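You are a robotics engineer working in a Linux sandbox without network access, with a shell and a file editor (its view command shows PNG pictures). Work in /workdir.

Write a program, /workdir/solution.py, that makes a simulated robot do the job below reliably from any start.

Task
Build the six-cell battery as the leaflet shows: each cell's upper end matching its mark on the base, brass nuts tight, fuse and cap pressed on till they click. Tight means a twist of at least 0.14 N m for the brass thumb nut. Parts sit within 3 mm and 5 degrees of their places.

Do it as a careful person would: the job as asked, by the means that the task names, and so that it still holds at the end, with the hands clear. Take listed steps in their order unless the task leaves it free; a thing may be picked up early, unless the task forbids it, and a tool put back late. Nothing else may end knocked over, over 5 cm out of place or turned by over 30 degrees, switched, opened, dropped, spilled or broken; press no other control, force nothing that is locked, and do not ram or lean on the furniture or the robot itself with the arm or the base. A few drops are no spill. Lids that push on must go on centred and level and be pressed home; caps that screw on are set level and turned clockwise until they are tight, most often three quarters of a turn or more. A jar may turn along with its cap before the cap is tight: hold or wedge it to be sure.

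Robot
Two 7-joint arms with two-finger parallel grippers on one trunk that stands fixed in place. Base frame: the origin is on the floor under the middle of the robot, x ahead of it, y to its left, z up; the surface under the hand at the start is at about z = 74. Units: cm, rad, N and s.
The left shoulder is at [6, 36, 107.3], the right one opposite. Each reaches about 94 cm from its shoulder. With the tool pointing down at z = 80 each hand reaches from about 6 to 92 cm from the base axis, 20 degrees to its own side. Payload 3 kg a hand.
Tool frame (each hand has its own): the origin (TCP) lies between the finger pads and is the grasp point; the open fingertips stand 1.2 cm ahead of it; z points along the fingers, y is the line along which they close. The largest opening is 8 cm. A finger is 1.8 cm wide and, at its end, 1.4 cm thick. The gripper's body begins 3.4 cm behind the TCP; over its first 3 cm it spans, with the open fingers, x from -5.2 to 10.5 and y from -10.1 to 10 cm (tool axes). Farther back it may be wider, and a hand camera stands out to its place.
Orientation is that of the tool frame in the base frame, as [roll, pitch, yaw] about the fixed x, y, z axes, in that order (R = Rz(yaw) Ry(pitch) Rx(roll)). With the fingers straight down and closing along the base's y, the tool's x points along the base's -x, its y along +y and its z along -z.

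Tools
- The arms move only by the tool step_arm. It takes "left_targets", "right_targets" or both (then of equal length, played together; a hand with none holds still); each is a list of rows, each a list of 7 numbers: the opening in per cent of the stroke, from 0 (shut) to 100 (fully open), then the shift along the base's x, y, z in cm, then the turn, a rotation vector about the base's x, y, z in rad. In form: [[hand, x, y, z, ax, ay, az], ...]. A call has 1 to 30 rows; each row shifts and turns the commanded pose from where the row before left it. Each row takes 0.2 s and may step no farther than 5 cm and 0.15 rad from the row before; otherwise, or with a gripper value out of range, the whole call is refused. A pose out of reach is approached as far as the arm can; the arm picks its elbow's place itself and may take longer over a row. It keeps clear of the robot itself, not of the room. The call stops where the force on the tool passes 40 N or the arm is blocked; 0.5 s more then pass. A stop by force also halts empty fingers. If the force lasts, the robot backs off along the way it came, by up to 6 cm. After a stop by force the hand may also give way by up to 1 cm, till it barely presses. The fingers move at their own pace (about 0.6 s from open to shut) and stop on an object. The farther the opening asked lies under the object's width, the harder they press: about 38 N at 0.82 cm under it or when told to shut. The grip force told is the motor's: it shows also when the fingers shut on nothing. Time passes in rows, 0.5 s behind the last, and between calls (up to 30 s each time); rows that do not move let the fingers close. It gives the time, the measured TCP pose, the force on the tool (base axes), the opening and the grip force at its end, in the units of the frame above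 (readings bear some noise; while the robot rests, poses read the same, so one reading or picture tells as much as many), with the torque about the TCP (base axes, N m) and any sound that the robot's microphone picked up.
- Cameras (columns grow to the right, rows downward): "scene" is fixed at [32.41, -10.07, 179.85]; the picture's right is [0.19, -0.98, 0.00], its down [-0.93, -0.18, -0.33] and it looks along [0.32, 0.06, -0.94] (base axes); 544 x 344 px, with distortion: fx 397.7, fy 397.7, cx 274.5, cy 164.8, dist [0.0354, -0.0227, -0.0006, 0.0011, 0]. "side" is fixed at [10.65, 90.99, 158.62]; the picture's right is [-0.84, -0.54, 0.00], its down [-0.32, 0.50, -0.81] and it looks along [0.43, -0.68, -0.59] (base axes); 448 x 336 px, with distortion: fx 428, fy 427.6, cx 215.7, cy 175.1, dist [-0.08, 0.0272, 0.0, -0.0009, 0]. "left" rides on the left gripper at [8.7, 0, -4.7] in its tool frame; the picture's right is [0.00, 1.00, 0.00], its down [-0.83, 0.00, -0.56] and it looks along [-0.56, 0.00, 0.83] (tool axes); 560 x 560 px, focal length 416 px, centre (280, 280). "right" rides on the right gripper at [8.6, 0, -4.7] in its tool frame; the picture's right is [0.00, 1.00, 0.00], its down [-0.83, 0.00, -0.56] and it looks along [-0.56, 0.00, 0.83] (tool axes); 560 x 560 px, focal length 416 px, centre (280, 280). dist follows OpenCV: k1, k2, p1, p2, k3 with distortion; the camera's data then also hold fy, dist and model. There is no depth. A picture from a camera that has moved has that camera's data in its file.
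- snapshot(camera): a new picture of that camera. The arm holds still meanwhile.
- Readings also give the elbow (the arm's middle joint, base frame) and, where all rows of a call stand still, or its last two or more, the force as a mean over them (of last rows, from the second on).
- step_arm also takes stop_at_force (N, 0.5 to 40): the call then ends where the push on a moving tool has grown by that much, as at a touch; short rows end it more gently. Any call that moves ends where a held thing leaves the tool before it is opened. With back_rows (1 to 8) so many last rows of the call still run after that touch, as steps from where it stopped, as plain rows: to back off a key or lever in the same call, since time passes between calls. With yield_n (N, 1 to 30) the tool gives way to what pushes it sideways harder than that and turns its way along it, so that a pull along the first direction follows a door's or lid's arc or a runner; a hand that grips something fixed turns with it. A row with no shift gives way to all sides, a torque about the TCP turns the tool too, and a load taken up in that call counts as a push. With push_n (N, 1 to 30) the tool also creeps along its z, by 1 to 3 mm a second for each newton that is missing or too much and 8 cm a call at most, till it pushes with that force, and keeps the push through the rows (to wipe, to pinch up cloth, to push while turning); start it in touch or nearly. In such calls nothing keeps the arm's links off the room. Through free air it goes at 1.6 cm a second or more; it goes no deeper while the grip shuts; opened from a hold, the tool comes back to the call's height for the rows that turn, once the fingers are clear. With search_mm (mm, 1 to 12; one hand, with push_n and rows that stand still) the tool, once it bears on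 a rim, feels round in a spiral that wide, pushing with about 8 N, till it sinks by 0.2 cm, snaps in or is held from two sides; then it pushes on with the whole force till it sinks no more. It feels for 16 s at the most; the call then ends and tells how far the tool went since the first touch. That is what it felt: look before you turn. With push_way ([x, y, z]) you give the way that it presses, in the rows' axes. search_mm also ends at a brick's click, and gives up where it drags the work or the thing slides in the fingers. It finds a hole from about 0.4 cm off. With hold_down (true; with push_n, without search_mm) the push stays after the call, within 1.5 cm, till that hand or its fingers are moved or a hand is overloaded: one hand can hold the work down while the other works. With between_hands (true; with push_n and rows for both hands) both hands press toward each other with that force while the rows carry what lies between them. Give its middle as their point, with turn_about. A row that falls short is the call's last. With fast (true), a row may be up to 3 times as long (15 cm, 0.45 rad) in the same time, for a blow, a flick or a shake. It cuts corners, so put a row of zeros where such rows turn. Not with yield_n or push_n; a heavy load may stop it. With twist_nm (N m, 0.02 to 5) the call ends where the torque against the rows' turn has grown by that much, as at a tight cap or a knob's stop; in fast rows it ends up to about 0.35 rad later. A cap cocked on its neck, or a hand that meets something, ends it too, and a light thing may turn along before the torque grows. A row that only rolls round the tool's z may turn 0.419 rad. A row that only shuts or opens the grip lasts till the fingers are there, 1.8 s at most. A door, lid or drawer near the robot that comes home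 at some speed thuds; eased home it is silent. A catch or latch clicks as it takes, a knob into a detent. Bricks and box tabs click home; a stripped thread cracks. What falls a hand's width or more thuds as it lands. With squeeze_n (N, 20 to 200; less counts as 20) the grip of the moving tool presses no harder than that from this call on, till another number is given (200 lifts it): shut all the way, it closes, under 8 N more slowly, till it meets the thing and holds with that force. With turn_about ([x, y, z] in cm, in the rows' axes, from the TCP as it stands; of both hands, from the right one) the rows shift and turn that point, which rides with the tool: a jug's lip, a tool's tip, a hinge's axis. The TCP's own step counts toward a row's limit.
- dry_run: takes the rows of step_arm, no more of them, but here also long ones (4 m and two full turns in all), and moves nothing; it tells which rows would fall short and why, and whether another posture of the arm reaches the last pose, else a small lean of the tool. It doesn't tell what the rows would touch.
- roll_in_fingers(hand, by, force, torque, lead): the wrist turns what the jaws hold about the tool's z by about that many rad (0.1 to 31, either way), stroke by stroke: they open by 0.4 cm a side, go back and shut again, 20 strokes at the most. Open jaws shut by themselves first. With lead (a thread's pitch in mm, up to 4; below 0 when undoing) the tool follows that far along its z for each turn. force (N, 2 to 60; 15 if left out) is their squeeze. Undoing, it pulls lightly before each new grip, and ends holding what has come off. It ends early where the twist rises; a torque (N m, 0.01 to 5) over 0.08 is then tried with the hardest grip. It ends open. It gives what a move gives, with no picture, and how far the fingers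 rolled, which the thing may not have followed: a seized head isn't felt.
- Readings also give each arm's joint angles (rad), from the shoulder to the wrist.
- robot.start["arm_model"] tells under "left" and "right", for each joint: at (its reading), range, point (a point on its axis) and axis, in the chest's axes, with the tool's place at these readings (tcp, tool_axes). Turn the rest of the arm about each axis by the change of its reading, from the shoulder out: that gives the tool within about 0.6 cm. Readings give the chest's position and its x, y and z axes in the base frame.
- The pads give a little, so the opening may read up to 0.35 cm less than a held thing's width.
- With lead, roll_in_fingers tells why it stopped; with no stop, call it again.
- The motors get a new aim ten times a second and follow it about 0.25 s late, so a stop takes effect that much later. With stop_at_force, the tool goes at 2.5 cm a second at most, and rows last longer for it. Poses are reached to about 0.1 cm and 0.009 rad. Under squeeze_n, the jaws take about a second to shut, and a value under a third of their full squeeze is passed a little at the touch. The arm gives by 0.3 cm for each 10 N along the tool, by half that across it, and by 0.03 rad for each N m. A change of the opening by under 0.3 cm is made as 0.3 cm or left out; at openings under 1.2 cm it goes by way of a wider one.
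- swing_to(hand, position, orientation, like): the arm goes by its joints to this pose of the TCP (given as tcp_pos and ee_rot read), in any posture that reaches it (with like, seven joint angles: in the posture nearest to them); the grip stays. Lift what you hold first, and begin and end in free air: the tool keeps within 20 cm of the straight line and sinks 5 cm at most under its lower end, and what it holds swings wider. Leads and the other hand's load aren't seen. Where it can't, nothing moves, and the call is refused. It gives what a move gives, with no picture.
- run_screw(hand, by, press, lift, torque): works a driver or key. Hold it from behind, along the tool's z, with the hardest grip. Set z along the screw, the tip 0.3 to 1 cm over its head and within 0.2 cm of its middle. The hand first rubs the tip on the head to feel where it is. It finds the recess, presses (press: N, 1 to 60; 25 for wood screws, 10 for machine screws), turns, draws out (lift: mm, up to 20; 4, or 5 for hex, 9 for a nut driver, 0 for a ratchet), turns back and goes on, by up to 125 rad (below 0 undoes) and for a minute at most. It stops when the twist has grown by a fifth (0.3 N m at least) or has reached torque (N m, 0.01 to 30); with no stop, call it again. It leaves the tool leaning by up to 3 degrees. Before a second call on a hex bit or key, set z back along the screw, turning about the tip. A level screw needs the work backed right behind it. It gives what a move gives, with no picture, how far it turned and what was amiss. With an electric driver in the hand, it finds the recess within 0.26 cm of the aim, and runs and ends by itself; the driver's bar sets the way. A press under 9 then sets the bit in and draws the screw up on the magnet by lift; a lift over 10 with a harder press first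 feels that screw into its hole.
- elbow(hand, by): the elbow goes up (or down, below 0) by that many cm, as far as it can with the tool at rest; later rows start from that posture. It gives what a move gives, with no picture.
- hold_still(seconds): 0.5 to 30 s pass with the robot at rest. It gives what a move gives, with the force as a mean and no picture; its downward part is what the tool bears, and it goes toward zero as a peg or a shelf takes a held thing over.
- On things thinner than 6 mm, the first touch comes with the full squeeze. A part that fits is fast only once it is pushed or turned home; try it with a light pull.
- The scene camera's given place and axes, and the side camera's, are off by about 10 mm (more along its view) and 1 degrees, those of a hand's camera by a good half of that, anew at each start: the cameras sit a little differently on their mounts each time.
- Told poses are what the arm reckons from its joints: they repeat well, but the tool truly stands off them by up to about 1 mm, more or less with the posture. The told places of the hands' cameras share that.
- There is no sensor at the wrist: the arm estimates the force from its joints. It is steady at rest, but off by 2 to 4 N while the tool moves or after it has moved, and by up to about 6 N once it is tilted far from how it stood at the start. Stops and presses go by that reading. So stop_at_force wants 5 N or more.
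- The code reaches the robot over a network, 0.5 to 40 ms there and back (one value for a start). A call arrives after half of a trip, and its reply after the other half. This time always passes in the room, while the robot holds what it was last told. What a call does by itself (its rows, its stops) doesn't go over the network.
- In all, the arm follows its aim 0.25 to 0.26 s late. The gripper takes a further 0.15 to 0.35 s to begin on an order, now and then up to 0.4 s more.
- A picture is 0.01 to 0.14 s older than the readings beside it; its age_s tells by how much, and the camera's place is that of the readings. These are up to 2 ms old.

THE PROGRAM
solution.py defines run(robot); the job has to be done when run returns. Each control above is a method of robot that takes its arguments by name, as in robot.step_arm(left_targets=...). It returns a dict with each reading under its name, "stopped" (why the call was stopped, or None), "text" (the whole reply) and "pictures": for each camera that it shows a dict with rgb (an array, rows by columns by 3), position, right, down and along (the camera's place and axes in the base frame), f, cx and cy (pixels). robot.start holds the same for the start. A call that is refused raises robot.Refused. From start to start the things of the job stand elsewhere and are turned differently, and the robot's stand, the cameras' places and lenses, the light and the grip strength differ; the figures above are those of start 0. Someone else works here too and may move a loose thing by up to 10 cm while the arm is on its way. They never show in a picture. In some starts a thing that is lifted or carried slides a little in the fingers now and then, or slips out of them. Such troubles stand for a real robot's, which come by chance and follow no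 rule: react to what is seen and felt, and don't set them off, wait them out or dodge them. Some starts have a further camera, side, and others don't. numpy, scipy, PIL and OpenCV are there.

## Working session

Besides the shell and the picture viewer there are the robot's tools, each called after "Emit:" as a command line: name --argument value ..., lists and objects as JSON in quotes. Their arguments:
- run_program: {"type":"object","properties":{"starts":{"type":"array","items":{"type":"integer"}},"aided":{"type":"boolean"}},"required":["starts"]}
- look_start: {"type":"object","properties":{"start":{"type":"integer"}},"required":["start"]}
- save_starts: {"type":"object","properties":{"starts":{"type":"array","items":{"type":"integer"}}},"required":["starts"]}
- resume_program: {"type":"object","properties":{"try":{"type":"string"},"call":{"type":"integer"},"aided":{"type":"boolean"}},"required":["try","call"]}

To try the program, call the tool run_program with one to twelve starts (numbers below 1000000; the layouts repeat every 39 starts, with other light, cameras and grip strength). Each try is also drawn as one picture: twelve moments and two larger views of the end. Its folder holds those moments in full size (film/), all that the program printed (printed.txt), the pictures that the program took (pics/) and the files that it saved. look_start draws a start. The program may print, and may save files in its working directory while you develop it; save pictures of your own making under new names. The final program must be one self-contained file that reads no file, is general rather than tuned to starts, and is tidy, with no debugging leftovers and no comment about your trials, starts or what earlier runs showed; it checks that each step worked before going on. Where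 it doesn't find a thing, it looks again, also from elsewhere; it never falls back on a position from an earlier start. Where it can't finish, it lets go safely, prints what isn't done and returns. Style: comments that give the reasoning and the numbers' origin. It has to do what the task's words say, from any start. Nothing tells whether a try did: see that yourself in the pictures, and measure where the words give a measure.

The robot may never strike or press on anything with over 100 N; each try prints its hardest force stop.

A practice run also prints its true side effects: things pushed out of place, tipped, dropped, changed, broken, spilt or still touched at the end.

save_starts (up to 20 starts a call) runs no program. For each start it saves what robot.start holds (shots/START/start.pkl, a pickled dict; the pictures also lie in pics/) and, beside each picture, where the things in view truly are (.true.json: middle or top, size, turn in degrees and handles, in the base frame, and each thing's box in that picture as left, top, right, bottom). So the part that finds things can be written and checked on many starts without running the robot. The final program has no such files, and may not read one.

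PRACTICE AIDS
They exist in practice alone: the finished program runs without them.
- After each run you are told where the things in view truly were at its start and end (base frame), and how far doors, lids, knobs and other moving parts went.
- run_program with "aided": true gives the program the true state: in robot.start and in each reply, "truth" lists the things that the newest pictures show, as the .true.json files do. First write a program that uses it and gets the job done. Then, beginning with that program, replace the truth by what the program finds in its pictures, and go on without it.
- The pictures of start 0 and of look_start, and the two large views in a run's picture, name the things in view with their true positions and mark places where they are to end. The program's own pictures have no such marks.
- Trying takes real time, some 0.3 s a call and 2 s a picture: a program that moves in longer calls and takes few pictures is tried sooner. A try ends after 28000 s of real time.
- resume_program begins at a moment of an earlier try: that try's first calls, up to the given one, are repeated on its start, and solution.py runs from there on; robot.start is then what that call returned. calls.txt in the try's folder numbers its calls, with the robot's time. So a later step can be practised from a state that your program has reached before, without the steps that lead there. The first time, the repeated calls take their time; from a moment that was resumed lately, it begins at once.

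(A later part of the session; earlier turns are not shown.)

```bash
cd /workdir && cat src/_dbg.py src/a_geometry.py src/b_vision.py src/c_parts.py
```

```text
import pickle as _pickle, time as _time, re as _re
np.set_printoptions(precision=3, suppress=True, linewidth=200)
_T0 = _time.time()
_KEPT = []
def log(*a):
    with open('log.txt', 'a') as f:
        print(f'{_time.time()-_T0:6.1f}', *a, file=f)
def brief(r):
    t = r.get('text', '')
    extra = [l for l in t.split('\n') if not _re.match(r'(left|right)[_ ]|time_s|chest', l)]
    return f"t={r.get('time_s')} " + ' '.join(f"{s[0].upper()}{r.get(s+'_tcp_pos')} F{r.get(s+'_ft_force')} w{r.get(s+'_width')}" for s in ('left', 'right')) + ' | ' + ' / '.join(extra)[:700]
def keep(arm, picture):
    _KEPT.append(dict(side=arm.side, pic={k: v for k, v in picture.items() if k != 'rgb'}, tool=arm.pose, width=arm.width, mount=arm.camera.mount.copy(), white=arm.camera.white))
    _pickle.dump(_KEPT, open('kept.pkl', 'wb'))
    log('    picture', len(_KEPT) - 1, arm.side)
QUICK = False
def report(job):
    b = job.bench
    log('FOUND', ' '.join(f"{p.kind.name[:5]}{np.round(p.middle,1)}t{tilt_of(p.pose)/DEG:.0f}s{getattr(p,'score',0):.2f}" for p in (b.battery, *b.loose)))
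    _pickle.dump(dict(parts=[(p.kind.name, p.pose) for p in (b.battery, *b.loose)], room=b.room.__dict__,
                      cameras={a.side: (a.camera.mount, a.camera.white) for a in job.arms}), open(f'bench{job.surveys}.pkl', 'wb'))
def truth(job, word):
    r = job.rig.robot.snapshot(camera='scene')
    if 'truth' in r:
        log('TRUTH', ' '.join(f"{t['name'].replace('battery ','').replace('lithium ','').replace('brass thumb ','')}{t['centre']}y{t['yaw']:.0f}t{t['tilt']}" for t in r['truth'] if word == 'all' or word.split()[-1] in t['name'] or 'base' in t['name']))
import copy
import itertools

import cv2
import numpy as np
from scipy.spatial import ConvexHull, cKDTree
from scipy.spatial.transform import Rotation

# ---------------------------------------------------------------------------
# Geometry. Lengths are in cm, angles in rad, poses are 4 x 4 matrices.
# ---------------------------------------------------------------------------

EX, EY, EZ = np.eye(3)
DEG = np.pi / 180


def unit(v):
    return v / np.maximum(np.linalg.norm(v, axis=-1, keepdims=True), 1e-12)


def wrap(angle):
    return (angle + np.pi) % (2 * np.pi) - np.pi


def turn(rotvec):
    return cv2.Rodrigues(np.asarray(rotvec, float))[0]


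def rotvec_of(axes):
    return Rotation.from_matrix(axes).as_rotvec()


def pose(place=(0, 0, 0), axes=None):
    result = np.eye(4)
    result[:3, 3] = place
    if axes is not None:
        result[:3, :3] = axes
    return result


def level(place, yaw):
    return pose(place, turn(EZ * yaw))


def inverse(p):
    return pose(-p[:3, :3].T @ p[:3, 3], p[:3, :3].T)


def apply(p, points):
    return np.asarray(points, float) @ p[:3, :3].T + p[:3, 3]


def shifted(p, shift):
    return pose(p[:3, 3] + shift, p[:3, :3])


def at_height(p, z):
    return shifted(p, EZ * (z - p[2, 3]))


def nudged(p, step):
    """The pose moved by step = (shift, rotation vector), in its own axes."""
    return p @ pose(step[:3], turn(step[3:]))


def difference(a, b):
    """The step that nudges pose a to pose b."""
    d = inverse(a) @ b
    return np.r_[d[:3, 3], rotvec_of(d[:3, :3])]


def yaw_of(p):
    return np.arctan2(p[1, 0], p[0, 0])


def tilt_of(p):
    return np.arccos(np.clip(p[2, 2], -1, 1))


def distance(a, b):
    return float(np.linalg.norm(np.asarray(a, float) - b))


# ---------------------------------------------------------------------------
# Pictures and colours
# ---------------------------------------------------------------------------

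# Each paint: hue (degrees, middle and half width), range of saturation and range of
# brightness, all after dividing by the table top's colour as the same camera sees it.
PAINTS = {
    'orange': ((23, 8), (0.58, 1.1), (0.25, 9)),
    'red': ((0, 11), (0.48, 1.1), (0.15, 9)),
    'brass': ((43, 9), (0.52, 1.1), (0.20, 9)),
    'green': ((133, 27), (0.28, 1.1), (0.12, 9)),
    'blue': ((220, 12), (0.42, 1.1), (0.18, 9)),
    'purple': ((272, 18), (0.28, 1.1), (0.18, 9)),
    'wood': ((37, 11), (0.22, 0.60), (0.20, 9)),
    'black': (None, (-1, 0.40), (-1, 0.42)),
    'grey': ((220, 40), (0.05, 0.22), (0.50, 9)),
    'metal': (None, (-1, 0.25), (0.30, 9)),
    'table': (None, (-1, 0.12), (0.62, 1.4)),
}


def ramp(value, low, high, soft):
    """1 well inside low..high, 0 well outside, one half on the limits."""
    return np.clip(np.minimum(value - low, high - value) / soft + 0.5, 0, 1)


def likeness(colours, paint):
    """How much balanced colours (an array of rows x columns x 3) look like a paint."""
    hue, saturation, value = np.moveaxis(cv2.cvtColor(colours, cv2.COLOR_RGB2HSV), -1, 0)
    hues, saturations, values = PAINTS[paint]
    result = ramp(saturation, *saturations, 0.06) * ramp(value, *values, 0.1)
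    if hues:
        result *= ramp((hue - hues[0] + 180) % 360 - 180, -hues[1], hues[1], 5)
    return result


# A hand camera's told pose in its tool's frame: the mean over many starts' readings.
CAMERA = pose((8.572, 0, -4.748), turn(-0.5975 * EY) @ turn(np.pi / 2 * EZ))


def table_colour(images):
    """The commonest bright colour: the table top, which fills most of any view from above."""
    pixels = np.log(np.concatenate([rgb[::8, ::8].reshape(-1, 3) for rgb in images]) + 1.0)
    bright = pixels[pixels.mean(1) > np.percentile(pixels.mean(1), 40)]
    colour = np.median(bright, axis=0)
    for _ in range(4):
        colour = np.median(bright[np.ptp(bright - colour, axis=1) < 0.15], axis=0)
    return np.exp(colour).astype(np.float32)


class Camera:
    """What is learnt about a hand camera: its mount's error and its idea of white."""

    def __init__(self):
        self.mount = np.eye(4)
        self.white = np.full(3, 160, np.float32)
        self.calibrated = False


class View:
    """A hand camera's picture, its told pose, and its pose after the mount's correction."""

    def __init__(self, picture, camera, solids=()):
        axes = np.column_stack([picture[k] for k in ('right', 'down', 'along')])
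        self.told = pose(picture['position'], Rotation.from_matrix(axes).as_matrix())
        self.camera = camera
        self.f = picture['f']
        # The told centre counts from the picture's corner, arrays from the first pixel's middle.
        self.centre = np.array([picture['cx'], picture['cy']]) - 0.5
        self.rgb = picture['rgb']
        self.size = np.array(self.rgb.shape[1::-1])
        self.solids = list(solids)

    @property
    def tool(self):
        return self.told @ inverse(CAMERA)

    @property
    def pose(self):
        return self.told @ self.camera.mount

    def project(self, points):
        local = apply(inverse(self.pose), points)
        return self.centre + self.f * local[..., :2] / np.maximum(local[..., 2:], 1e-3)

    def ray(self, pixels):
        xy = (np.asarray(pixels, float) - self.centre) / self.f
        return unit(np.concatenate([xy, np.ones_like(xy[..., :1])], -1) @ self.pose[:3, :3].T)

    def inside(self, pixels, margin=2):
        return np.all((pixels > margin) & (pixels < self.size - 1 - margin), axis=-1)

    def colours(self, pixels):
        """Balanced colours at an array (rows x columns x 2) of pixel places."""
        return cv2.remap(self.rgb, pixels.astype(np.float32), None, cv2.INTER_LINEAR,
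                         borderMode=cv2.BORDER_REPLICATE) / self.camera.white

    def sees(self, points, solids=()):
        """Which points lie in the picture with no finger, nor any of solids, in front."""
        free = self.inside(self.project(points))
        for solid in [*self.solids, *solids]:
            free &= ~blocks(solid, points, self.pose[:3, 3])
        return free


# ---------------------------------------------------------------------------
# Shapes: every part is a few upright prisms, with rims (holes, prints) on their tops
# ---------------------------------------------------------------------------

def outline(length, width, radius=0.0, at=(0, 0), spacing=0.25):
    """Points round a rectangle with rounded corners, and the outward normals there."""
    points, normals = [], []
    half = np.array([length, width]) / 2 - radius
    for k, corner in enumerate([(1, 1), (-1, 1), (-1, -1), (1, -1)]):
        count = max(int(radius * np.pi / 2 / spacing), 3) if radius else 0
        for angle in (k + (np.arange(count) + 0.5) / max(count, 1)) * np.pi / 2:
            normal = np.array([np.cos(angle), np.sin(angle)])
            points.append(half * corner + radius * normal)
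            normals.append(normal)
        normal = np.round([-np.sin(k * np.pi / 2), np.cos(k * np.pi / 2)])
        along = np.array([-normal[1], normal[0]])
        span = 2 * half[k % 2]
        count = max(int(span / spacing), 2) if span > 1e-6 else 0
        for s in (np.arange(count) + 0.5) / max(count, 1) * span:
            points.append(half * corner + radius * normal + s * along)
            normals.append(normal)
    return np.array(points) + at, np.array(normals)


def circle(diameter, at=(0, 0)):
    return outline(diameter, diameter, diameter / 2, at, spacing=min(0.2, diameter / 6))


class Prism:
    def __init__(self, paint, length, width, low, high, radius=0.0, at=(0, 0), rims=(),
                 spacing=0.25):
        self.paint, self.low, self.high, self.radius, self.rims = paint, low, high, radius, rims
        self.points, self.normals = outline(length, width, radius, at, spacing)
        self.spacing = spacing
        self.corners = at + np.array([(1, 1), (-1, 1), (-1, -1), (1, -1)]) * (
            np.array([length, width]) / 2 - radius)
        # For hiding what is behind it, eight sides are near enough to any outline.
        sides = np.array([(np.cos(a), np.sin(a), 0) for a in np.arange(8) * np.pi / 4])
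        self.planes = np.vstack([sides, EZ, -EZ])
        self.offsets = np.r_[(self.corners @ sides[:, :2].T).max(0) + radius, high, -low]

    def moved(self, x, z):
        other = copy.copy(self)
        other.low, other.high = self.low + z, self.high + z
        other.points, other.corners = self.points + (x, 0), self.corners + (x, 0)
        other.rims = [(points + (x, 0), normals) for points, normals in self.rims]
        other.offsets = self.offsets + self.planes @ (x, 0, z)
        return other

    def faces(self, spacing):
        """Rows of (point, outward normal) all over the prism, but not within its rims."""
        def within(xy, points, normals, margin):
            return np.all(xy @ normals.T < np.sum(points * normals, axis=1) + margin, axis=1)

        def spread(low, high):
            count = int((high - low) / spacing) + 1
            return low + (np.arange(count) + 0.5) / count * (high - low)

        xy = np.array(list(itertools.product(*map(spread, self.points.min(0), self.points.max(0)))))
        xy = xy[within(xy, self.points, self.normals, -0.05)]
        for rim in self.rims:
            xy = xy[~within(xy, *rim, 0.1)]
        rows = [np.c_[xy, np.tile([z, 0, 0, up], (len(xy), 1))] for z, up in ((self.high, 1), (self.low, -1))]
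        side = np.c_[self.points, self.normals][::max(int(spacing / self.spacing), 1)]
        rows += [np.insert(side, (2, 4), (z, 0), axis=1) for z in spread(self.low, self.high)]
        return np.vstack(rows)

    def solid(self, where, margin=0.0):
        planes = self.planes @ where[:3, :3].T
        return planes, self.offsets + planes @ where[:3, 3] + margin

    def edges(self, eye):
        """Rows of (point, tangent, way into the painted face, 1 if on the silhouette)."""
        rows = []

        def add(xy, z, normals, inward, outer):
            n = np.c_[normals, np.zeros(len(xy))]
            rows.append(np.c_[xy, np.full(len(xy), z), np.cross(EZ, n), inward(n),
                              np.broadcast_to(outer, len(xy))])

        facing = np.sum(self.normals * (eye[:2] - self.points), axis=1) > 0
        for z, out in ((self.high, 1), (self.low, -1)):
            if (eye[2] - z) * out > 0:
                add(self.points, z, self.normals, lambda n: -n, ~facing)
            else:
                add(self.points[facing], z, self.normals[facing], lambda n: 0 * n - out * EZ, 1)
        if eye[2] > self.high:
            for points, normals in self.rims:
                add(points, self.high, normals, lambda n: n, 0)
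        # The two upright lines where the sides turn away from the eye.
        way = self.corners - eye[:2]
        reach = np.linalg.norm(way, axis=1)
        heights = np.arange(self.low + 0.15, self.high - 0.1, 0.25)
        if reach.min() > self.radius + 0.3 and len(heights) > 2 and facing.any():
            ahead = np.arctan2(*way.mean(0)[::-1])
            bearing = wrap(np.arctan2(way[:, 1], way[:, 0]) - ahead)
            for side in (1, -1):
                grazing = side * bearing + np.arcsin(self.radius / reach)
                k = grazing.argmax()
                angle = ahead + side * (grazing[k] + np.pi / 2)
                normal = np.array([np.cos(angle), np.sin(angle), 0])
                foot = self.corners[k] + self.radius * normal[:2]
                rows.append(np.array([[*foot, z, *EZ, *-normal, 1] for z in heights]))
        return np.vstack(rows)


def rod(paint, diameter, low, high, at=(0, 0), rims=(), spacing=0.2):
    return Prism(paint, diameter, diameter, low, high, diameter / 2, at, rims, spacing)


def blocks(solid, points, eye):
    """Which of the sight lines from points to the eye pass through a convex solid."""
    planes, offsets = solid
    room = offsets - points @ planes.T
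    rate = (eye - points) @ planes.T
    when = room / np.where(np.abs(rate) < 1e-9, 1e-9, rate)
    enter = np.where(rate < -1e-9, when, 0).max(-1)
    leave = np.where(rate >= -1e-9, when, 1).min(-1)
    return np.maximum(enter, 0) < np.minimum(leave, 1)


# ---------------------------------------------------------------------------
# Fitting a shape's edges to pictures
# ---------------------------------------------------------------------------

def find_edges(view, shape, where, reach, hidden_by=()):
    """Search reach cm to both sides of each visible edge point for the edge in the picture.

    Returns rows of (point in the shape's frame, pixel found, normal in the picture,
    weight, offset from the expected pixel)."""
    eye = apply(inverse(where), view.pose[:3, 3])
    own = [prism.solid(where, -0.04) for prism in shape]
    found = [np.zeros((0, 9))]
    for k, prism in enumerate(shape):
        if prism.paint is None:
            continue
        edges = prism.edges(eye)
        edges = edges[view.sees(apply(where, edges[:, :3]), [*own[:k], *own[k + 1:], *hidden_by])]
        if not len(edges):
            continue
        pixel, ahead, inner = (view.project(apply(where, edges[:, :3] + 0.01 * step))
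                               for step in (0, edges[:, 3:6], edges[:, 6:9]))
        tangent = unit(ahead - pixel)
        normal = np.c_[tangent[:, 1], -tangent[:, 0]]
        normal *= -np.sign(np.sum(normal * (inner - pixel), axis=1, keepdims=True))
        scale = view.f / np.linalg.norm(edges[:, :3] - eye, axis=1).mean()
        span = max(reach * scale, 2.0)
        # Half-pixel steps along the normal; three lines side by side lessen the grain.
        steps = np.arange(-int(2 * span) - 6, int(2 * span) + 7) / 2
        lines = (pixel[:, None, None] + normal[:, None, None] * steps[:, None, None]
                 + tangent[:, None, None] * np.array([-1, 0, 1])[:, None])
        profile = view.colours(lines.reshape(len(pixel), -1, 2))
        profile = profile.reshape(len(pixel), -1, 3, 3).mean(2)
        painted = cv2.blur(likeness(profile, prism.paint), (3, 1))
        # The square root lets an edge between two dark colours count as well.
        soft = cv2.GaussianBlur(np.sqrt(profile + 0.02), (5, 1), 1.0)
        slope = np.linalg.norm(soft[:, 7:-5] - soft[:, 5:-7], axis=2)
        within, beyond = painted[:, 2:-10], painted[:, 10:-2]
        score = (np.sqrt(slope) * (0.1 + within) * (1 - 0.8 * beyond * edges[:, 9:])
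                 * np.exp(-0.5 * (steps[6:-6] / span) ** 2))
        peak = (slope[:, 1:-1] >= slope[:, :-2]) & (slope[:, 1:-1] >= slope[:, 2:])
        best = (score[:, 1:-1] * peak).argmax(1) + 1
        row = np.arange(len(best))
        before, top, after = (slope[row, best + i] for i in (-1, 0, 1))
        offset = steps[6 + best] + np.clip(
            0.25 * (after - before) / np.maximum(2 * top - before - after, 1e-6), -0.5, 0.5)
        weight = (np.clip((top - 0.012) / 0.06, 0, 1) * (0.1 + 0.9 * within[row, best])
                  * peak[row, best - 1])
        pixel = pixel + normal * offset[:, None]
        found.append(np.c_[edges[:, :3], pixel, normal, weight * view.inside(pixel), offset])
    return np.vstack(found)


def edge_equations(view, where, found):
    """Misses in pixels, and their derivatives by a nudge of the shape and of the camera."""
    to_camera = inverse(view.pose) @ where
    local = apply(to_camera, found[:, :3])
    flat = local[:, :2] / local[:, 2:]
    normal = found[:, 5:7]
    miss = np.sum((view.centre + view.f * flat - found[:, 3:5]) * normal, axis=1)
    by_point = view.f / local[:, 2:] * np.c_[normal, -np.sum(normal * flat, axis=1)]
    in_shape = by_point @ to_camera[:3, :3]
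    return (miss, np.c_[in_shape, np.cross(found[:, :3], in_shape)],
            -np.c_[by_point, np.cross(local, by_point)])


def fit(shape, views, guess, spread, reaches, hidden_by=(), frame=None, with_mount=False):
    """The pose at which the shape's edges lie on the views' edges, and the share that do.

    spread tells how far the guess may be off along and about the axes of frame (or its own).
    with_mount also corrects the camera's mount, which all the views share."""
    where, camera = guess, views[0].camera
    seen_from = np.eye(4) if frame is None else inverse(frame) @ guess
    carry = np.eye(12)
    carry[:3, :3] = carry[3:6, 3:6] = seen_from[:3, :3]
    carry[:3, 3:6] = np.cross(seen_from[:3, 3], seen_from[:3, :3].T).T
    free = 12 if with_mount else 6
    # The mount is told to be off by some 6 mm, more along its view, and 0.6 degrees.
    prior = ((carry.T / np.r_[spread, 0.6, 0.6, 1.0, [0.012] * 3] ** 2) @ carry)[:free, :free]
    for reach in reaches:
        found = [find_edges(view, shape, where, reach, hidden_by) for view in views]
        for _ in range(4):
            parts = [edge_equations(view, where, f) for view, f in zip(views, found)]
            miss, by_shape, by_camera = (np.concatenate(p) for p in zip(*parts))
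            weight = np.concatenate(found)[:, 7]
            if weight.sum() < 5:
                return guess, 0.0
            # Cauchy weights, as wide as the better half of the misses.
            width = max(np.median(np.abs(miss[weight > 0.5 * weight.max()])) * 1.5, 0.4)
            weight = weight / (width ** 2 + miss ** 2) / 4
            slopes = np.c_[by_shape, by_camera][:, :free]
            off = np.r_[difference(guess, where), difference(np.eye(4), camera.mount)][:free]
            step = -np.linalg.solve((slopes.T * weight) @ slopes + prior, slopes.T @ (weight * miss) + prior @ off)
            where = nudged(where, step[:6])
            if with_mount:
                camera.mount = nudged(camera.mount, step[6:])
    return where, float(np.mean((np.abs(miss) < 1.0) & (np.concatenate(found)[:, 7] > 0.25)))


# ---------------------------------------------------------------------------
# The kit, as measured in close-up pictures. In each part's frame z is up from its
# underside, and x runs along the battery.
# ---------------------------------------------------------------------------

class Kind:
    """A kind of part: its prisms, the main body first.

    alike: how many turns about its z look the same (0 if it is round).
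    sign: the prism that gives it away from above.
    floor: the least score that counts as a find; a clear view scores twice that."""

    def __init__(self, name, shape, alike, sign=0, floor=0.33):
        self.name, self.shape, self.alike, self.sign, self.floor = name, shape, alike, sign, floor
        self.faces = [prism.faces(0.25) for prism in shape]
        self.surface = np.vstack(self.faces)[:, :3]
        self.middle = np.r_[shape[0].corners.mean(0), (shape[0].low + shape[0].high) / 2]
        self.corners = self.surface[ConvexHull(self.surface).vertices]
        self.long = np.ptp(self.surface[:, 0]) > 10


POST_X, POST_TOP = 8.2, 10.8
CELL_X = np.arange(6) * 2.4 - 6
MARK_Y = -2.0
SOCKET_X, FUSE_X = -4.0, 3.2
POST_HOLES = [circle(0.56, (x, 0)) for x in (-POST_X, POST_X)]
POSTS = [rod('metal', 0.5, 1.0, POST_TOP - 0.1, (x, 0)) for x in (-POST_X, POST_X)]


def cell(name, bottom, top, floor):
    return Kind(name, [rod('green', 2.1, 1.1, 5.9), rod(bottom, 2.1, 0.08, 1.1), rod(top, 2.1, 5.9, 6.9),
                       rod(top, 1.9, 6.95, 7.0, rims=[circle(0.96)])], 0, sign=2, floor=floor)


BASE = Kind('base', [Prism('orange', 19.2, 5.2, 0.2, 1.0, 0.6,
                           rims=[outline(1.8, 0.9, 0, (x, MARK_Y)) for x in CELL_X]), *POSTS], 1, floor=0.3)
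LINK = Kind('link strip', [Prism('blue', 18, 2.8, 0, 0.6, 0.3, rims=[
    *POST_HOLES, *[outline(3.8, 1.2, 0.45, (x, 0)) for x in (-4.8, 0, 4.8)]])], 2)
BLACK = Kind('black holder', [Prism('black', 18, 2.8, 0, 1.2, 0.3, rims=[
    *POST_HOLES, *[circle(2.17, (x, 0)) for x in CELL_X]])], 2)
GREY = Kind('grey holder', [Prism('grey', 18, 2.8, 0, 1.2, 0.3, rims=[
    *POST_HOLES, *[circle(1.58, (x, 0)) for x in CELL_X]])], 2)
BOARD = Kind('contact board', [
    Prism('green', 18, 2.8, 0, 0.2, 0.3, rims=[*POST_HOLES, *[outline(0.84, 1.4, 0, (x, 0)) for x in (-6.4, 6.4)]]),
    Prism('brass', 1.6, 0.84, 0.2, 2.0, 0.05, (SOCKET_X, 0), spacing=0.15),
    Prism('black', 3.6, 1.4, 0.2, 1.7, 0.1, (FUSE_X, 0))], 1, floor=0.28)
COVER = Kind('cover', [Prism('orange', 18.4, 3.2, 0, 1.0, 0.5, rims=[
    *POST_HOLES, outline(1.72, 0.95, 0, (SOCKET_X, 0)), outline(3.76, 1.52, 0, (FUSE_X, 0))])], 1)
# Cells are named for the end that is up: red is plus, black is minus.
PLUS, MINUS = cell('plus cell', 'black', 'red', 0.2), cell('minus cell', 'red', 'black', 0.14)
NUT = Kind('nut', [rod('brass', 1.98, 0.38, 1.12, spacing=0.15), rod('brass', 1.3, 0, 0.38, spacing=0.15),
                   rod('brass', 1.88, 1.14, 1.2, rims=[circle(0.61)], spacing=0.1)], 0)
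CAP = Kind('cap', [Prism('red', 2.15, 1.35, 0.03, 1.56, 0.17, spacing=0.12)], 2)
# The fuse is described lying flat, with its blades along +y; FUSE_UP stands it on its body's foot.
FUSE = Kind('fuse', [Prism('purple', 2.85, 1.95, 0.03, 0.87, 0.05, (0, -0.6), spacing=0.15),
                     *[Prism('metal', 0.8, 1.2, 0.39, 0.51, 0, (x, 1.0), spacing=0.15) for x in (-0.8, 0.8)]], 1)
FUSE_UP = pose(axes=turn(-np.pi / 2 * EX)) @ pose((0, -0.4, -0.45))
CELLS = (PLUS, MINUS)
# Tall parts come first: knowing them tells which views of the others are hidden.
KIT = (*CELLS, LINK, BLACK, GREY, BOARD, COVER, NUT, CAP, FUSE)


class Part:
    def __init__(self, kind, where):
        self.kind, self.pose = kind, where
        self.inspected = False

    @property
    def middle(self):
        return apply(self.pose, self.kind.middle)

    @property
    def points(self):
        return apply(self.pose, self.kind.surface)

    def solids(self, margin=0.1):
        shape = [rod(None, 2.1, 0, 7)] if self.kind in CELLS else self.kind.shape
        return [prism.solid(self.pose, margin) for prism in shape]

    def gap(self, points):
        """The least distance from this part's surface to any of the points."""
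        return np.min(cKDTree(self.points).query(points)[0])
```

```bash
cd /workdir && cat src/d_find.py src/e_room.py src/f_arm.py
```

```text
# ---------------------------------------------------------------------------
# Finding the parts
# ---------------------------------------------------------------------------

TABLE = 74.0
# Maps of the bench: rows run along x, columns along y.
MAP_CORNER, MAP_STEP, MAP_SIZE = np.array([24.0, -63.0]), 0.3, (290, 440)
MAP_XY = MAP_CORNER + MAP_STEP * np.moveaxis(np.indices(MAP_SIZE), 0, -1)
# Parts lie on the table, on 0.6 cm boards, or (strips) on the tray's 1.4 cm rails.
SHELVES = (0, 0.6, 1.4)


def on_plane(view, image, corner, down, rows):
    """A view's image as it would lie on a plane: rows along down, columns along y."""
    camera = np.array([[view.f, 0, view.centre[0]], [0, view.f, view.centre[1]], [0, 0, 1]])
    plane = np.column_stack([MAP_STEP * EY, MAP_STEP * down, corner - view.pose[:3, 3]])
    return cv2.warpPerspective(image, camera @ view.pose[:3, :3].T @ plane, (MAP_SIZE[1], rows),
                               flags=cv2.INTER_LINEAR | cv2.WARP_INVERSE_MAP)


def past_hand(view):
    """An image that is 1 where the view looks past the fingers and what they hold."""
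    pixels = np.stack(np.meshgrid(*[np.linspace(3, n - 4, 70) for n in view.size]), -1)
    free = view.sees(view.pose[:3, 3] + 30 * view.ray(pixels)).astype(np.float32)
    return cv2.resize(cv2.erode(free, np.ones((3, 3))), tuple(view.size))


def paint_maps(views, paint, heights):
    """For each height over the table, the share of the views that see the paint at each place."""
    sums = np.zeros((len(heights), *MAP_SIZE, 2), np.float32)
    for view in views:
        free = past_hand(view)
        image = np.dstack([likeness(view.rgb / view.camera.white, paint) * free, free])
        sums += [on_plane(view, image, np.r_[MAP_CORNER, TABLE + height], EX, MAP_SIZE[0]) for height in heights]
    return sums[..., 0] / np.maximum(sums[..., 1], 2)


def proposals(kind, views, count):
    """The poses, likeliest first, where the part's sign fills its patch and ends round it."""
    sign = kind.shape[kind.sign]
    length, width = np.ptp(sign.points, axis=0)
    shelves = SHELVES[:3 if kind.long else 2]
    # The sides show the same paint, so the patch is fullest a little under the top.
    images = paint_maps(views, sign.paint, np.add(shelves, 0.3 * sign.low + 0.7 * sign.high))
    half = int(length / 2 / MAP_STEP) + 5
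    x, y = np.mgrid[-half:half + 1, -half:half + 1] * MAP_STEP
    best, found = np.zeros(MAP_SIZE, np.float32), np.zeros((*MAP_SIZE, 2))
    for yaw in np.arange(0, np.pi, 1.3 / length) if kind.alike else [0]:
        along, across = x * np.cos(yaw) + y * np.sin(yaw), y * np.cos(yaw) - x * np.sin(yaw)
        outside = np.maximum(np.abs(along) - length / 2, np.abs(across) - width / 2)
        patch, ring = outside < 0, (outside > 0.4) & (outside < 1.2)
        kernel = patch / patch.sum() - ring / ring.sum()
        if kind is GREY:
            # Furniture may be the same grey, but has no row of holes.
            holes = np.hypot(along[..., None] - CELL_X, across[..., None]).min(-1) < 0.7
            kernel += 0.7 * (patch / patch.sum() - holes / holes.sum())
        for shelf, image in zip(shelves, images):
            score = cv2.filter2D(image, -1, kernel)
            found[score > best] = shelf, yaw
            best = np.maximum(best, score)
    floor = max(0.08, 0.3 * best.max())
    while count and best.max() > floor:
        peak = np.unravel_index(best.argmax(), MAP_SIZE)
        shelf, yaw = found[peak]
        yield level((*MAP_XY[peak], TABLE + shelf), yaw) @ pose(-kind.middle * (1, 1, 0)), best[peak]
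        cv2.circle(best, (int(peak[1]), int(peak[0])), int((1.3 + length / 4) / MAP_STEP), 0, -1)
        count -= 1


def painted_share(kind, views, where, hidden_by=()):
    """How much of the part's surface shows its own paint, if the part is there."""
    shares = [np.zeros(1)]
    solids = [prism.solid(where, -0.04) for prism in kind.shape]
    for k, faces in enumerate(kind.faces):
        faces = faces[::len(kind.surface) // 400 + 1]
        points, normals = apply(where, faces[:, :3]), faces[:, 3:] @ where[:3, :3].T
        for view in views:
            seen = points[np.sum(unit(view.pose[:3, 3] - points) * normals, axis=1) > 0.3]
            seen = seen[view.sees(seen, [*solids[:k], *solids[k + 1:], *hidden_by])]
            if len(seen):
                shares.append(likeness(view.colours(view.project(seen)[None]), kind.shape[k].paint)[0])
    return float(np.concatenate(shares).mean())


def best_views(kind, views, where, hidden_by=(), count=5):
    """The views that show a part largest and whole."""
    points = apply(where, kind.surface[::len(kind.surface) // 30])
    merit = [view.sees(points, hidden_by).mean() ** 2 / distance(view.pose[:3, 3], where[:3, 3]) for view in views]
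    return [views[k] for k in np.argsort(merit)[::-1][:count] if merit[k] > 0.2 * max(merit)]


def about_middle(kind, where, rotvec):
    return where @ pose(kind.middle) @ pose(axes=turn(rotvec)) @ pose(-kind.middle)


def starting_poses(kind, guess):
    """Where to start a fit: level, as guessed, a shelf higher or lower, turned, or leaning on some edge."""
    flat = level(apply(guess, kind.middle), yaw_of(guess)) @ pose(-kind.middle)
    guesses = [guess] if tilt_of(guess) < 0.02 else [guess, flat][::1 if kind.long else -1]
    guesses += [shifted(flat, EZ * z) for z in (-0.6, 0.6) if flat[2, 3] + z > TABLE - 0.4]
    if kind in (LINK, BLACK, GREY, BOARD, COVER):
        guesses += [about_middle(kind, flat, EX * roll) for roll in (0.3, -0.3, 0.6, -0.6)]
    if kind in (CAP, FUSE):
        guesses += [about_middle(kind, flat, EZ * yaw) for yaw in (0.8, -0.8, 1.6)]
    if kind in (CAP, FUSE, NUT):
        guesses += [about_middle(kind, flat, turn(EZ * bearing) @ EX * 0.5) for bearing in np.arange(6) * np.pi / 3]
    return guesses


def match(kind, views, guess, reach, hidden_by=(), thorough=True):
    """The part's pose within reach cm of a guess, and a score from 0 to 1 for edges and paint.

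    Edges that run side by side are easily taken for each other, so the lean stays fixed
    while the search is wide, and a thorough search starts from several guesses."""
    views = best_views(kind, views, guess, hidden_by)
    best = guess, 0.0
    if not views:
        return best
    spin = 0.3 if kind.alike else 0.001
    tip = 0.1 if kind in KIT and kind not in CELLS else 0.003
    for start in starting_poses(kind, guess)[:None if thorough else 1]:
        rough = fit(kind.shape, views, start, [reach] * 3 + [1e-4, 2 * tip if kind.long else 1e-4, spin],
                    reach * np.array([1, 0.6, 0.35]), hidden_by)[0]
        for flip in (0, np.pi)[:1 + (kind.alike == 1)]:
            where, share = fit(kind.shape, views, about_middle(kind, rough, flip * EZ),
                               [0.2, 0.2, 0.2, tip, tip, spin], (0.15, 0.07), hidden_by)
            # Lying level is by far the commonest, so a lean has to earn its place.
            score = share * painted_share(kind, views, where, hidden_by) * (1 - 0.2 * min(tilt_of(where), 1))
            best = max(best, (where, score), key=lambda result: result[1])
        if best[1] > 2 * kind.floor:
            break
    return best


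def hiding(parts, place):
    """The solids of the tall parts that may stand between a camera and a place."""
    return [solid for part in parts
            if part.points[:, 2].max() > TABLE + 5 and 1.5 < distance(part.middle[:2], place[:2]) < 18
            for solid in part.solids()]


def search(kind, views, count, known):
    """Up to count parts of a kind that are not among the known ones."""
    guesses = []
    for guess, contrast in proposals(kind, views, count + 8):
        middle = apply(guess, kind.middle)
        if all(part.gap(middle) > 1.1 for part in known):
            hidden_by = hiding(known, middle)
            share = painted_share(kind, best_views(kind, views, guess, hidden_by), guess, hidden_by)
            if share > 0.15:
                guesses.append((share * contrast, guess, hidden_by))
    guesses = sorted(guesses, key=lambda guess: -guess[0])[:count + 2]
    found = []
    for thorough in (False, True):
        for k, (_, guess, hidden_by) in enumerate(guesses):
            clear = [j for j, (_, score) in enumerate(found) if score > 2 * kind.floor]
            if len(clear) < count and k not in clear:
                found[k:k + 1] = [match(kind, views, guess, 1.0 if kind.long else 0.5, hidden_by, thorough)]
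    parts = []
    for where, score in sorted(found, key=lambda result: -result[1]):
        part = Part(kind, where)
        part.score = score  #DBG
        if score > kind.floor and all(other.gap(part.middle) > 1.1 for other in parts):
            parts.append(part)
    return parts[:count]
# ---------------------------------------------------------------------------
# What else stands on the bench
# ---------------------------------------------------------------------------

# The leaflets lean back by 30 degrees and reach some 26 cm over the table.
LEAFLET_WAY, LEAFLET_TOP = np.array([np.sin(30 * DEG), 0, np.cos(30 * DEG)]), 26


def disc(radius):
    return cv2.getStructuringElement(cv2.MORPH_ELLIPSE, (2 * round(radius / MAP_STEP) + 1,) * 2)


def map_cells(points):
    cells = np.rint((points[..., :2] - MAP_CORNER) / MAP_STEP).astype(int)
    return np.clip(cells[..., 0], 0, MAP_SIZE[0] - 1), np.clip(cells[..., 1], 0, MAP_SIZE[1] - 1)


def agreement(views, corners, down, rows):
    """For each place on parallel planes: how many pairs of views agree on a pattern, and see it.

    The cameras stood mostly side by side, so it is the changes along y that tell depth."""
    totals = np.zeros((len(corners), rows, MAP_SIZE[1], 3), np.float32)
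    own, counts = np.zeros((2, len(corners), rows, MAP_SIZE[1]), np.float32)
    for view in views:
        image = np.dstack([np.sqrt(cv2.GaussianBlur(view.rgb, (0, 0), 1.2) / view.camera.white), past_hand(view)])
        for k, corner in enumerate(corners):
            layer = on_plane(view, image, corner, down, rows)
            seen = cv2.erode((layer[..., 3] > 0.99).astype(np.float32), np.ones((9, 9)))
            slope = cv2.Sobel(layer[..., :3], -1, 1, 0, scale=1 / 8)
            energy = np.einsum('ijk,ijk->ij', slope, slope)
            # The small term keeps the grain on plain surfaces from counting as a pattern.
            gain = seen / np.sqrt(cv2.blur(energy, (7, 7)) + 2e-4)
            totals[k] += slope * gain[..., None]
            own[k] += energy * gain ** 2
            counts[k] += seen
    pairs = np.einsum('hijk,hijk->hij', totals, totals) - own
    return np.array([cv2.blur(layer, (7, 7)) for layer in pairs]), counts * (counts - 1)


def leaflet_heights(views):
    """The leaflets' feet stand in one line; there is a gap only where it is seen to be blank."""
    feet = np.arange(70, 110, 0.5)
    corners = [np.r_[x, MAP_CORNER[1], TABLE] + 2 * LEAFLET_WAY for x in feet]
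    agreeing, seeing = (cv2.blur(pairs.mean(1), (3, 1)) for pairs in agreement(views, corners, LEAFLET_WAY, 60))
    columns = np.arange(MAP_SIZE[1])
    lines = [np.clip(np.rint(k + skew * (columns / MAP_SIZE[1] - 0.5)), 0, len(feet) - 1).astype(int)
             for k in range(len(feet)) for skew in range(-30, 31, 2)]
    line = max(lines, key=lambda line: np.sum(agreeing[line, columns] / (seeing[line, columns] + 6)))
    blank = agreeing[line, columns] < 0.42 * (seeing[line, columns] - 2)
    # A blank under 8 cm wide lies between two pictures. The window of 7 cells has narrowed the others.
    gaps = cv2.dilate(cv2.erode(blank[None].astype(np.uint8), np.ones((1, 27))), np.ones((1, 31)))
    return np.clip((MAP_XY[..., 0] - feet[line]) * LEAFLET_WAY[2] / LEAFLET_WAY[0], 0, LEAFLET_TOP) * (1 - gaps)


class Room:
    """Maps of heights over the table without the kit: the leaflets, and the low clutter.

    The clutter's map is only good to a centimetre or so: it guides choices, but rules none out."""

    def __init__(self, views, parts):
        self.leaflets = leaflet_heights(views)
        heights = np.arange(0, 7, 0.4)
        corners = [np.r_[MAP_CORNER, TABLE + height] for height in heights]
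        agreeing, seeing = agreement(views, corners, EX, MAP_SIZE[0])
        scores = agreeing / np.maximum(seeing, 6)
        clutter = np.where(scores.max(0) > 0.45, heights[scores.argmax(0)], 0).astype(np.float32)
        clutter = np.maximum(cv2.medianBlur(clutter, 5), 0.6 * (paint_maps(views, 'wood', [0.6])[0] > 0.5))
        bare = paint_maps(views, 'table', [0])[0] > 0.55
        for part in parts:
            under = np.full(MAP_SIZE, 99, np.float32)
            np.minimum.at(under, map_cells(part.points), part.points[:, 2] - TABLE)
            clutter = np.minimum(clutter, cv2.erode(under, disc(1.8)))
            if tilt_of(part.pose) < 2 * DEG and part.pose[2, 3] < TABLE + 0.3:
                bare |= cv2.erode(under, disc(1.2)) < 99
        self.clutter = clutter.astype(np.float32)
        # The floor may look like the table, which is 59 cm deep up to the leaflets' feet.
        depth = MAP_XY[self.leaflets > 0][:, 0].min() - MAP_XY[..., 0]
        bare &= (self.clutter < 0.5) & (depth > 0) & (depth < 54)
        self.bare = cv2.morphologyEx(bare.astype(np.uint8), cv2.MORPH_CLOSE, disc(0.6)) > 0


class Relief:
    """Heights that the hand has to stay over, with a narrow and a wide margin to the sides."""

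    def __init__(self, room, parts):
        heights = room.leaflets.astype(np.float32)
        for part in parts:
            points = part.points
            np.maximum.at(heights, map_cells(points), points[:, 2] - TABLE)
        self.narrow, self.wide = cv2.dilate(heights, disc(0.3)), cv2.dilate(heights, disc(1.2))
        self.clutter = room.clutter


def headroom(heights, points):
    """By how much the lowest of the points stays over a map of heights."""
    return float(np.min(points[:, 2] - TABLE - heights[map_cells(points)]))
# ---------------------------------------------------------------------------
# The arms
# ---------------------------------------------------------------------------

DOWN = np.diag([-1.0, 1.0, -1.0])
STROKE = 8.0


def tool_axes(yaw, lean=(0, 0, 0)):
    """Fingers down and turned by yaw, then leant by a level rotation vector."""
    return turn(lean) @ turn(EZ * yaw) @ DOWN


def lean_toward(bearing, angle):
    """The lean that points the fingers by an angle toward a bearing."""
    return angle * np.array([np.sin(bearing), -np.cos(bearing), 0])


def lean_of(tool):
    return np.pi - tilt_of(tool)


def yaw_and_lean(axes):
    lean = unit(np.array([axes[1, 2], -axes[0, 2], 0])) * lean_of(axes)
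    return yaw_of(turn(-lean) @ axes @ DOWN), lean


def block_points(xs, ys, zs, spacing=1.0):
    """Points all over a box, given its limits along each axis."""
    grid = np.stack(np.meshgrid(*[np.linspace(*span, int(np.ptp(span) / spacing) + 2) for span in (xs, ys, zs)]), -1)
    inner = np.zeros(grid.shape[:3], bool)
    inner[1:-1, 1:-1, 1:-1] = True
    return grid[~inner]


# The hand in its tool frame, measured in pictures: body, the box on its back, camera, strut, wrist.
HAND = np.vstack([
    block_points((-2.2, 2.2), (-10, 10), (-9.5, -3.4), 1.3),
    block_points((-5.2, -2.2), (-1.6, 1.6), (-7.4, -3.7)),
    block_points((7.5, 9.6), (-1.2, 1.2), (-5.9, -4.1)),
    block_points((8.6, 10.6), (-1.2, 1.2), (-7.4, -5.9)),
    np.linspace((2.2, 0, -8.6), (8.1, 0, -6.2), 8),
    [(4.4 * np.cos(a), 4.4 * np.sin(a), z) for a in np.arange(16) * np.pi / 8 for z in (-10.3, -13, -16, -20)]])
# One finger, from its pad outward: 1.8 wide, and 1.4 thick at its tip, 2.6 at its root.
TIP = 1.2
FINGER = np.vstack([block_points((-0.9, 0.9), (0, thick), (z, z), 0.35)
                    for z, thick in ((TIP, 1.4), (0, 1.7), (-1.7, 2.2), (-3.4, 2.6))])
FINGER = np.unique(FINGER, axis=0)


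def finger_points(opening):
    points = FINGER + (0, opening / 2, 0)
    return np.vstack([points, points * (1, -1, 1)])


def finger_solids(tool, width):
    """A box round each finger, a little generous, for what the fingers hide."""
    return [Prism(None, 2.3, 3.0, -3.5, 1.25, 0, (0, side * (width / 2 + 1.45))).solid(tool) for side in (1, -1)]


class Trouble(Exception):
    """Something is not as expected; the bench has to be looked over again."""


class Failure(Exception):
    """The job can't be finished."""


class Rig:
    """The robot and its newest readings."""

    def __init__(self, robot):
        self.robot, self.readings, self.heard = robot, dict(robot.start), ''

    def call(self, tool, **arguments):
        reply = getattr(self.robot, tool)(**arguments)
        self.readings.update(reply)
        self.heard += reply['text']
        log('   ', tool, {k: (len(v) if 'targets' in k else v) for k, v in arguments.items()}, brief(reply))  #DBG
        return reply


class Arm:
    def __init__(self, rig, side):
        self.rig, self.side = rig, side
        self.sign = 1 if side == 'left' else -1
        self.shoulder = np.array([6, 36 * self.sign, 107.3])
        self.opening = STROKE
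        self.camera = Camera()
        # The part in the hand, and its pose in the tool's frame.
        self.load, self.held = None, None
        self.home = pose((40, 50 * self.sign, 110), DOWN)
        # The tool's readings stand a steady 0.5 mm or so off the camera's told places.
        # Every picture measures that, and all poses here are kept in the camera's terms.
        self.biases = [View(rig.readings['pictures'][side], self.camera).tool[:3, 3] - self.reading('tcp_pos')]
        self.aim = self.pose

    def reading(self, name):
        return np.array(self.rig.readings[f'{self.side}_{name}'])

    @property
    def pose(self):
        return pose(self.reading('tcp_pos') + np.mean(self.biases, axis=0),
                    Rotation.from_euler('xyz', self.reading('ee_rot')).as_matrix())

    @property
    def width(self):
        return float(self.reading('width'))

    def bearing(self, place):
        return np.arctan2(*(place - self.shoulder)[1::-1])

    def wrist_turn(self, target):
        """How far the last joint stands from the middle of its range, near enough.

        That middle is 45 degrees inward of the line from the shoulder."""
        return wrap(yaw_and_lean(target[:3, :3])[0] - self.bearing(target[:3, 3]) + self.sign * 45 * DEG)

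    def reach_left(self, target):
        """By how much the wrist's centre stays within the arm's stretch (71.9 by its model).

        That centre is 20.7 behind the TCP and 8.8 off the tool's axis, toward the shoulder."""
        along, outward = target[:3, 2], unit((target[:3, 3] - self.shoulder) * (1, 1, 0))
        wrist = target[:3, 3] - 20.7 * along - 8.8 * unit(outward - along * (outward @ along))
        return 71.9 - distance(wrist, self.shoulder)

    def might_reach(self, target):
        # The last joint turns 164 degrees each way; 10 are kept for the rough reckoning.
        return self.reach_left(target) > 0.8 and abs(self.wrist_turn(target)) < 154 * DEG

    def reaches(self, *targets):
        """Whether the robot's own dry run gets through these poses."""
        poses = [self.aim]
        for target in targets:
            poses += self.path(poses[-1], target)[::-6][::-1]
        rows = self.rows(poses[1:])
        try:
            return 'every row is in reach' in self.rig.robot.dry_run(**{self.side + '_targets': rows})['text']
        except self.rig.robot.Refused:
            return False

    def path(self, start, end, pace=4.5):
        """Poses from start to end, a row apart; the wrist turns through its range's middle."""
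        (yaw, lean), (_, last_lean) = yaw_and_lean(start[:3, :3]), yaw_and_lean(end[:3, :3])
        swing = (self.wrist_turn(end) - self.wrist_turn(start)
                 + self.bearing(end[:3, 3]) - self.bearing(start[:3, 3]))
        shift = end[:3, 3] - start[:3, 3]
        count = int(max(np.linalg.norm(shift) / pace, (abs(swing) + distance(lean, last_lean)) / 0.14)) + 1
        return [pose(start[:3, 3] + s * shift, tool_axes(yaw + s * swing, lean + s * (last_lean - lean)))
                for s in np.arange(1, count + 1) / count]

    def rows(self, poses):
        return [[100 * self.opening / STROKE, *map(float, b[:3, 3] - a[:3, 3]),
                 *map(float, rotvec_of(b[:3, :3] @ a[:3, :3].T))] for a, b in zip([self.aim, *poses], poses)]

    def follow(self, poses, **options):
        """Play poses row by row. True if the arm got to the last one."""
        for k in range(0, len(poses), 30):
            rows = self.rows(poses[k:k + 30])
            reply = self.rig.call('step_arm', **{self.side + '_targets': rows}, **options)
            self.aim = poses[k:k + 30][-1]
            # After a stop, or short of a far pose, the robot's own aim is where it stands.
            miss = difference(self.aim, self.pose)
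            if reply['stopped'] or np.linalg.norm(miss[:3]) > 0.6 or np.linalg.norm(miss[3:]) > 0.06:
                self.aim = self.pose
            if self.load and self.width < 0.2:
                lost, self.load = self.load, None
                raise Trouble(f'the {lost.kind.name} slipped out of the fingers')
            if reply['stopped']:
                return False
        return self.aim is poses[-1]

    def move(self, *targets, pace=4.5, **options):
        poses = [self.aim]
        for target in targets:
            poses += self.path(poses[-1], target, pace)
        return self.follow(poses[1:], **options)

    def settle(self, target, points, within=0.035):
        """Go to the target so that points of the tool's frame are right from side to side.

        The arm ignores steps under 1 mm and lands with a scatter that its readings show,
        so it goes 4 mm up and back, aiming off by most of its last miss."""
        def miss():
            return np.linalg.norm((apply(self.pose, points) - apply(target, points))[:, :2], axis=1).max()

        if miss() > 0.3:
            self.move(target, pace=2)
        for _ in range(6):
            if miss() < within:
                return
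            aim = nudged(self.aim, -0.7 * difference(target, self.pose))
            self.follow([shifted(aim, 0.4 * EZ) @ level((0, 0, 0), 0.012), aim])

    def grip(self, opening, **options):
        self.opening = float(np.clip(opening, 0, STROKE))
        self.follow([self.aim], **options)
        return self.width

    def look(self, past_load=True):
        picture = self.rig.robot.snapshot(camera=self.side)['pictures'][self.side]
        view = View(picture, self.camera, finger_solids(self.pose, self.width))
        self.biases.append(view.tool[:3, 3] - self.reading('tcp_pos'))
        if self.load and past_load:
            view.solids += Part(self.load.kind, view.tool @ self.held).solids()
        keep(self, picture)  #DBG
        return view
```

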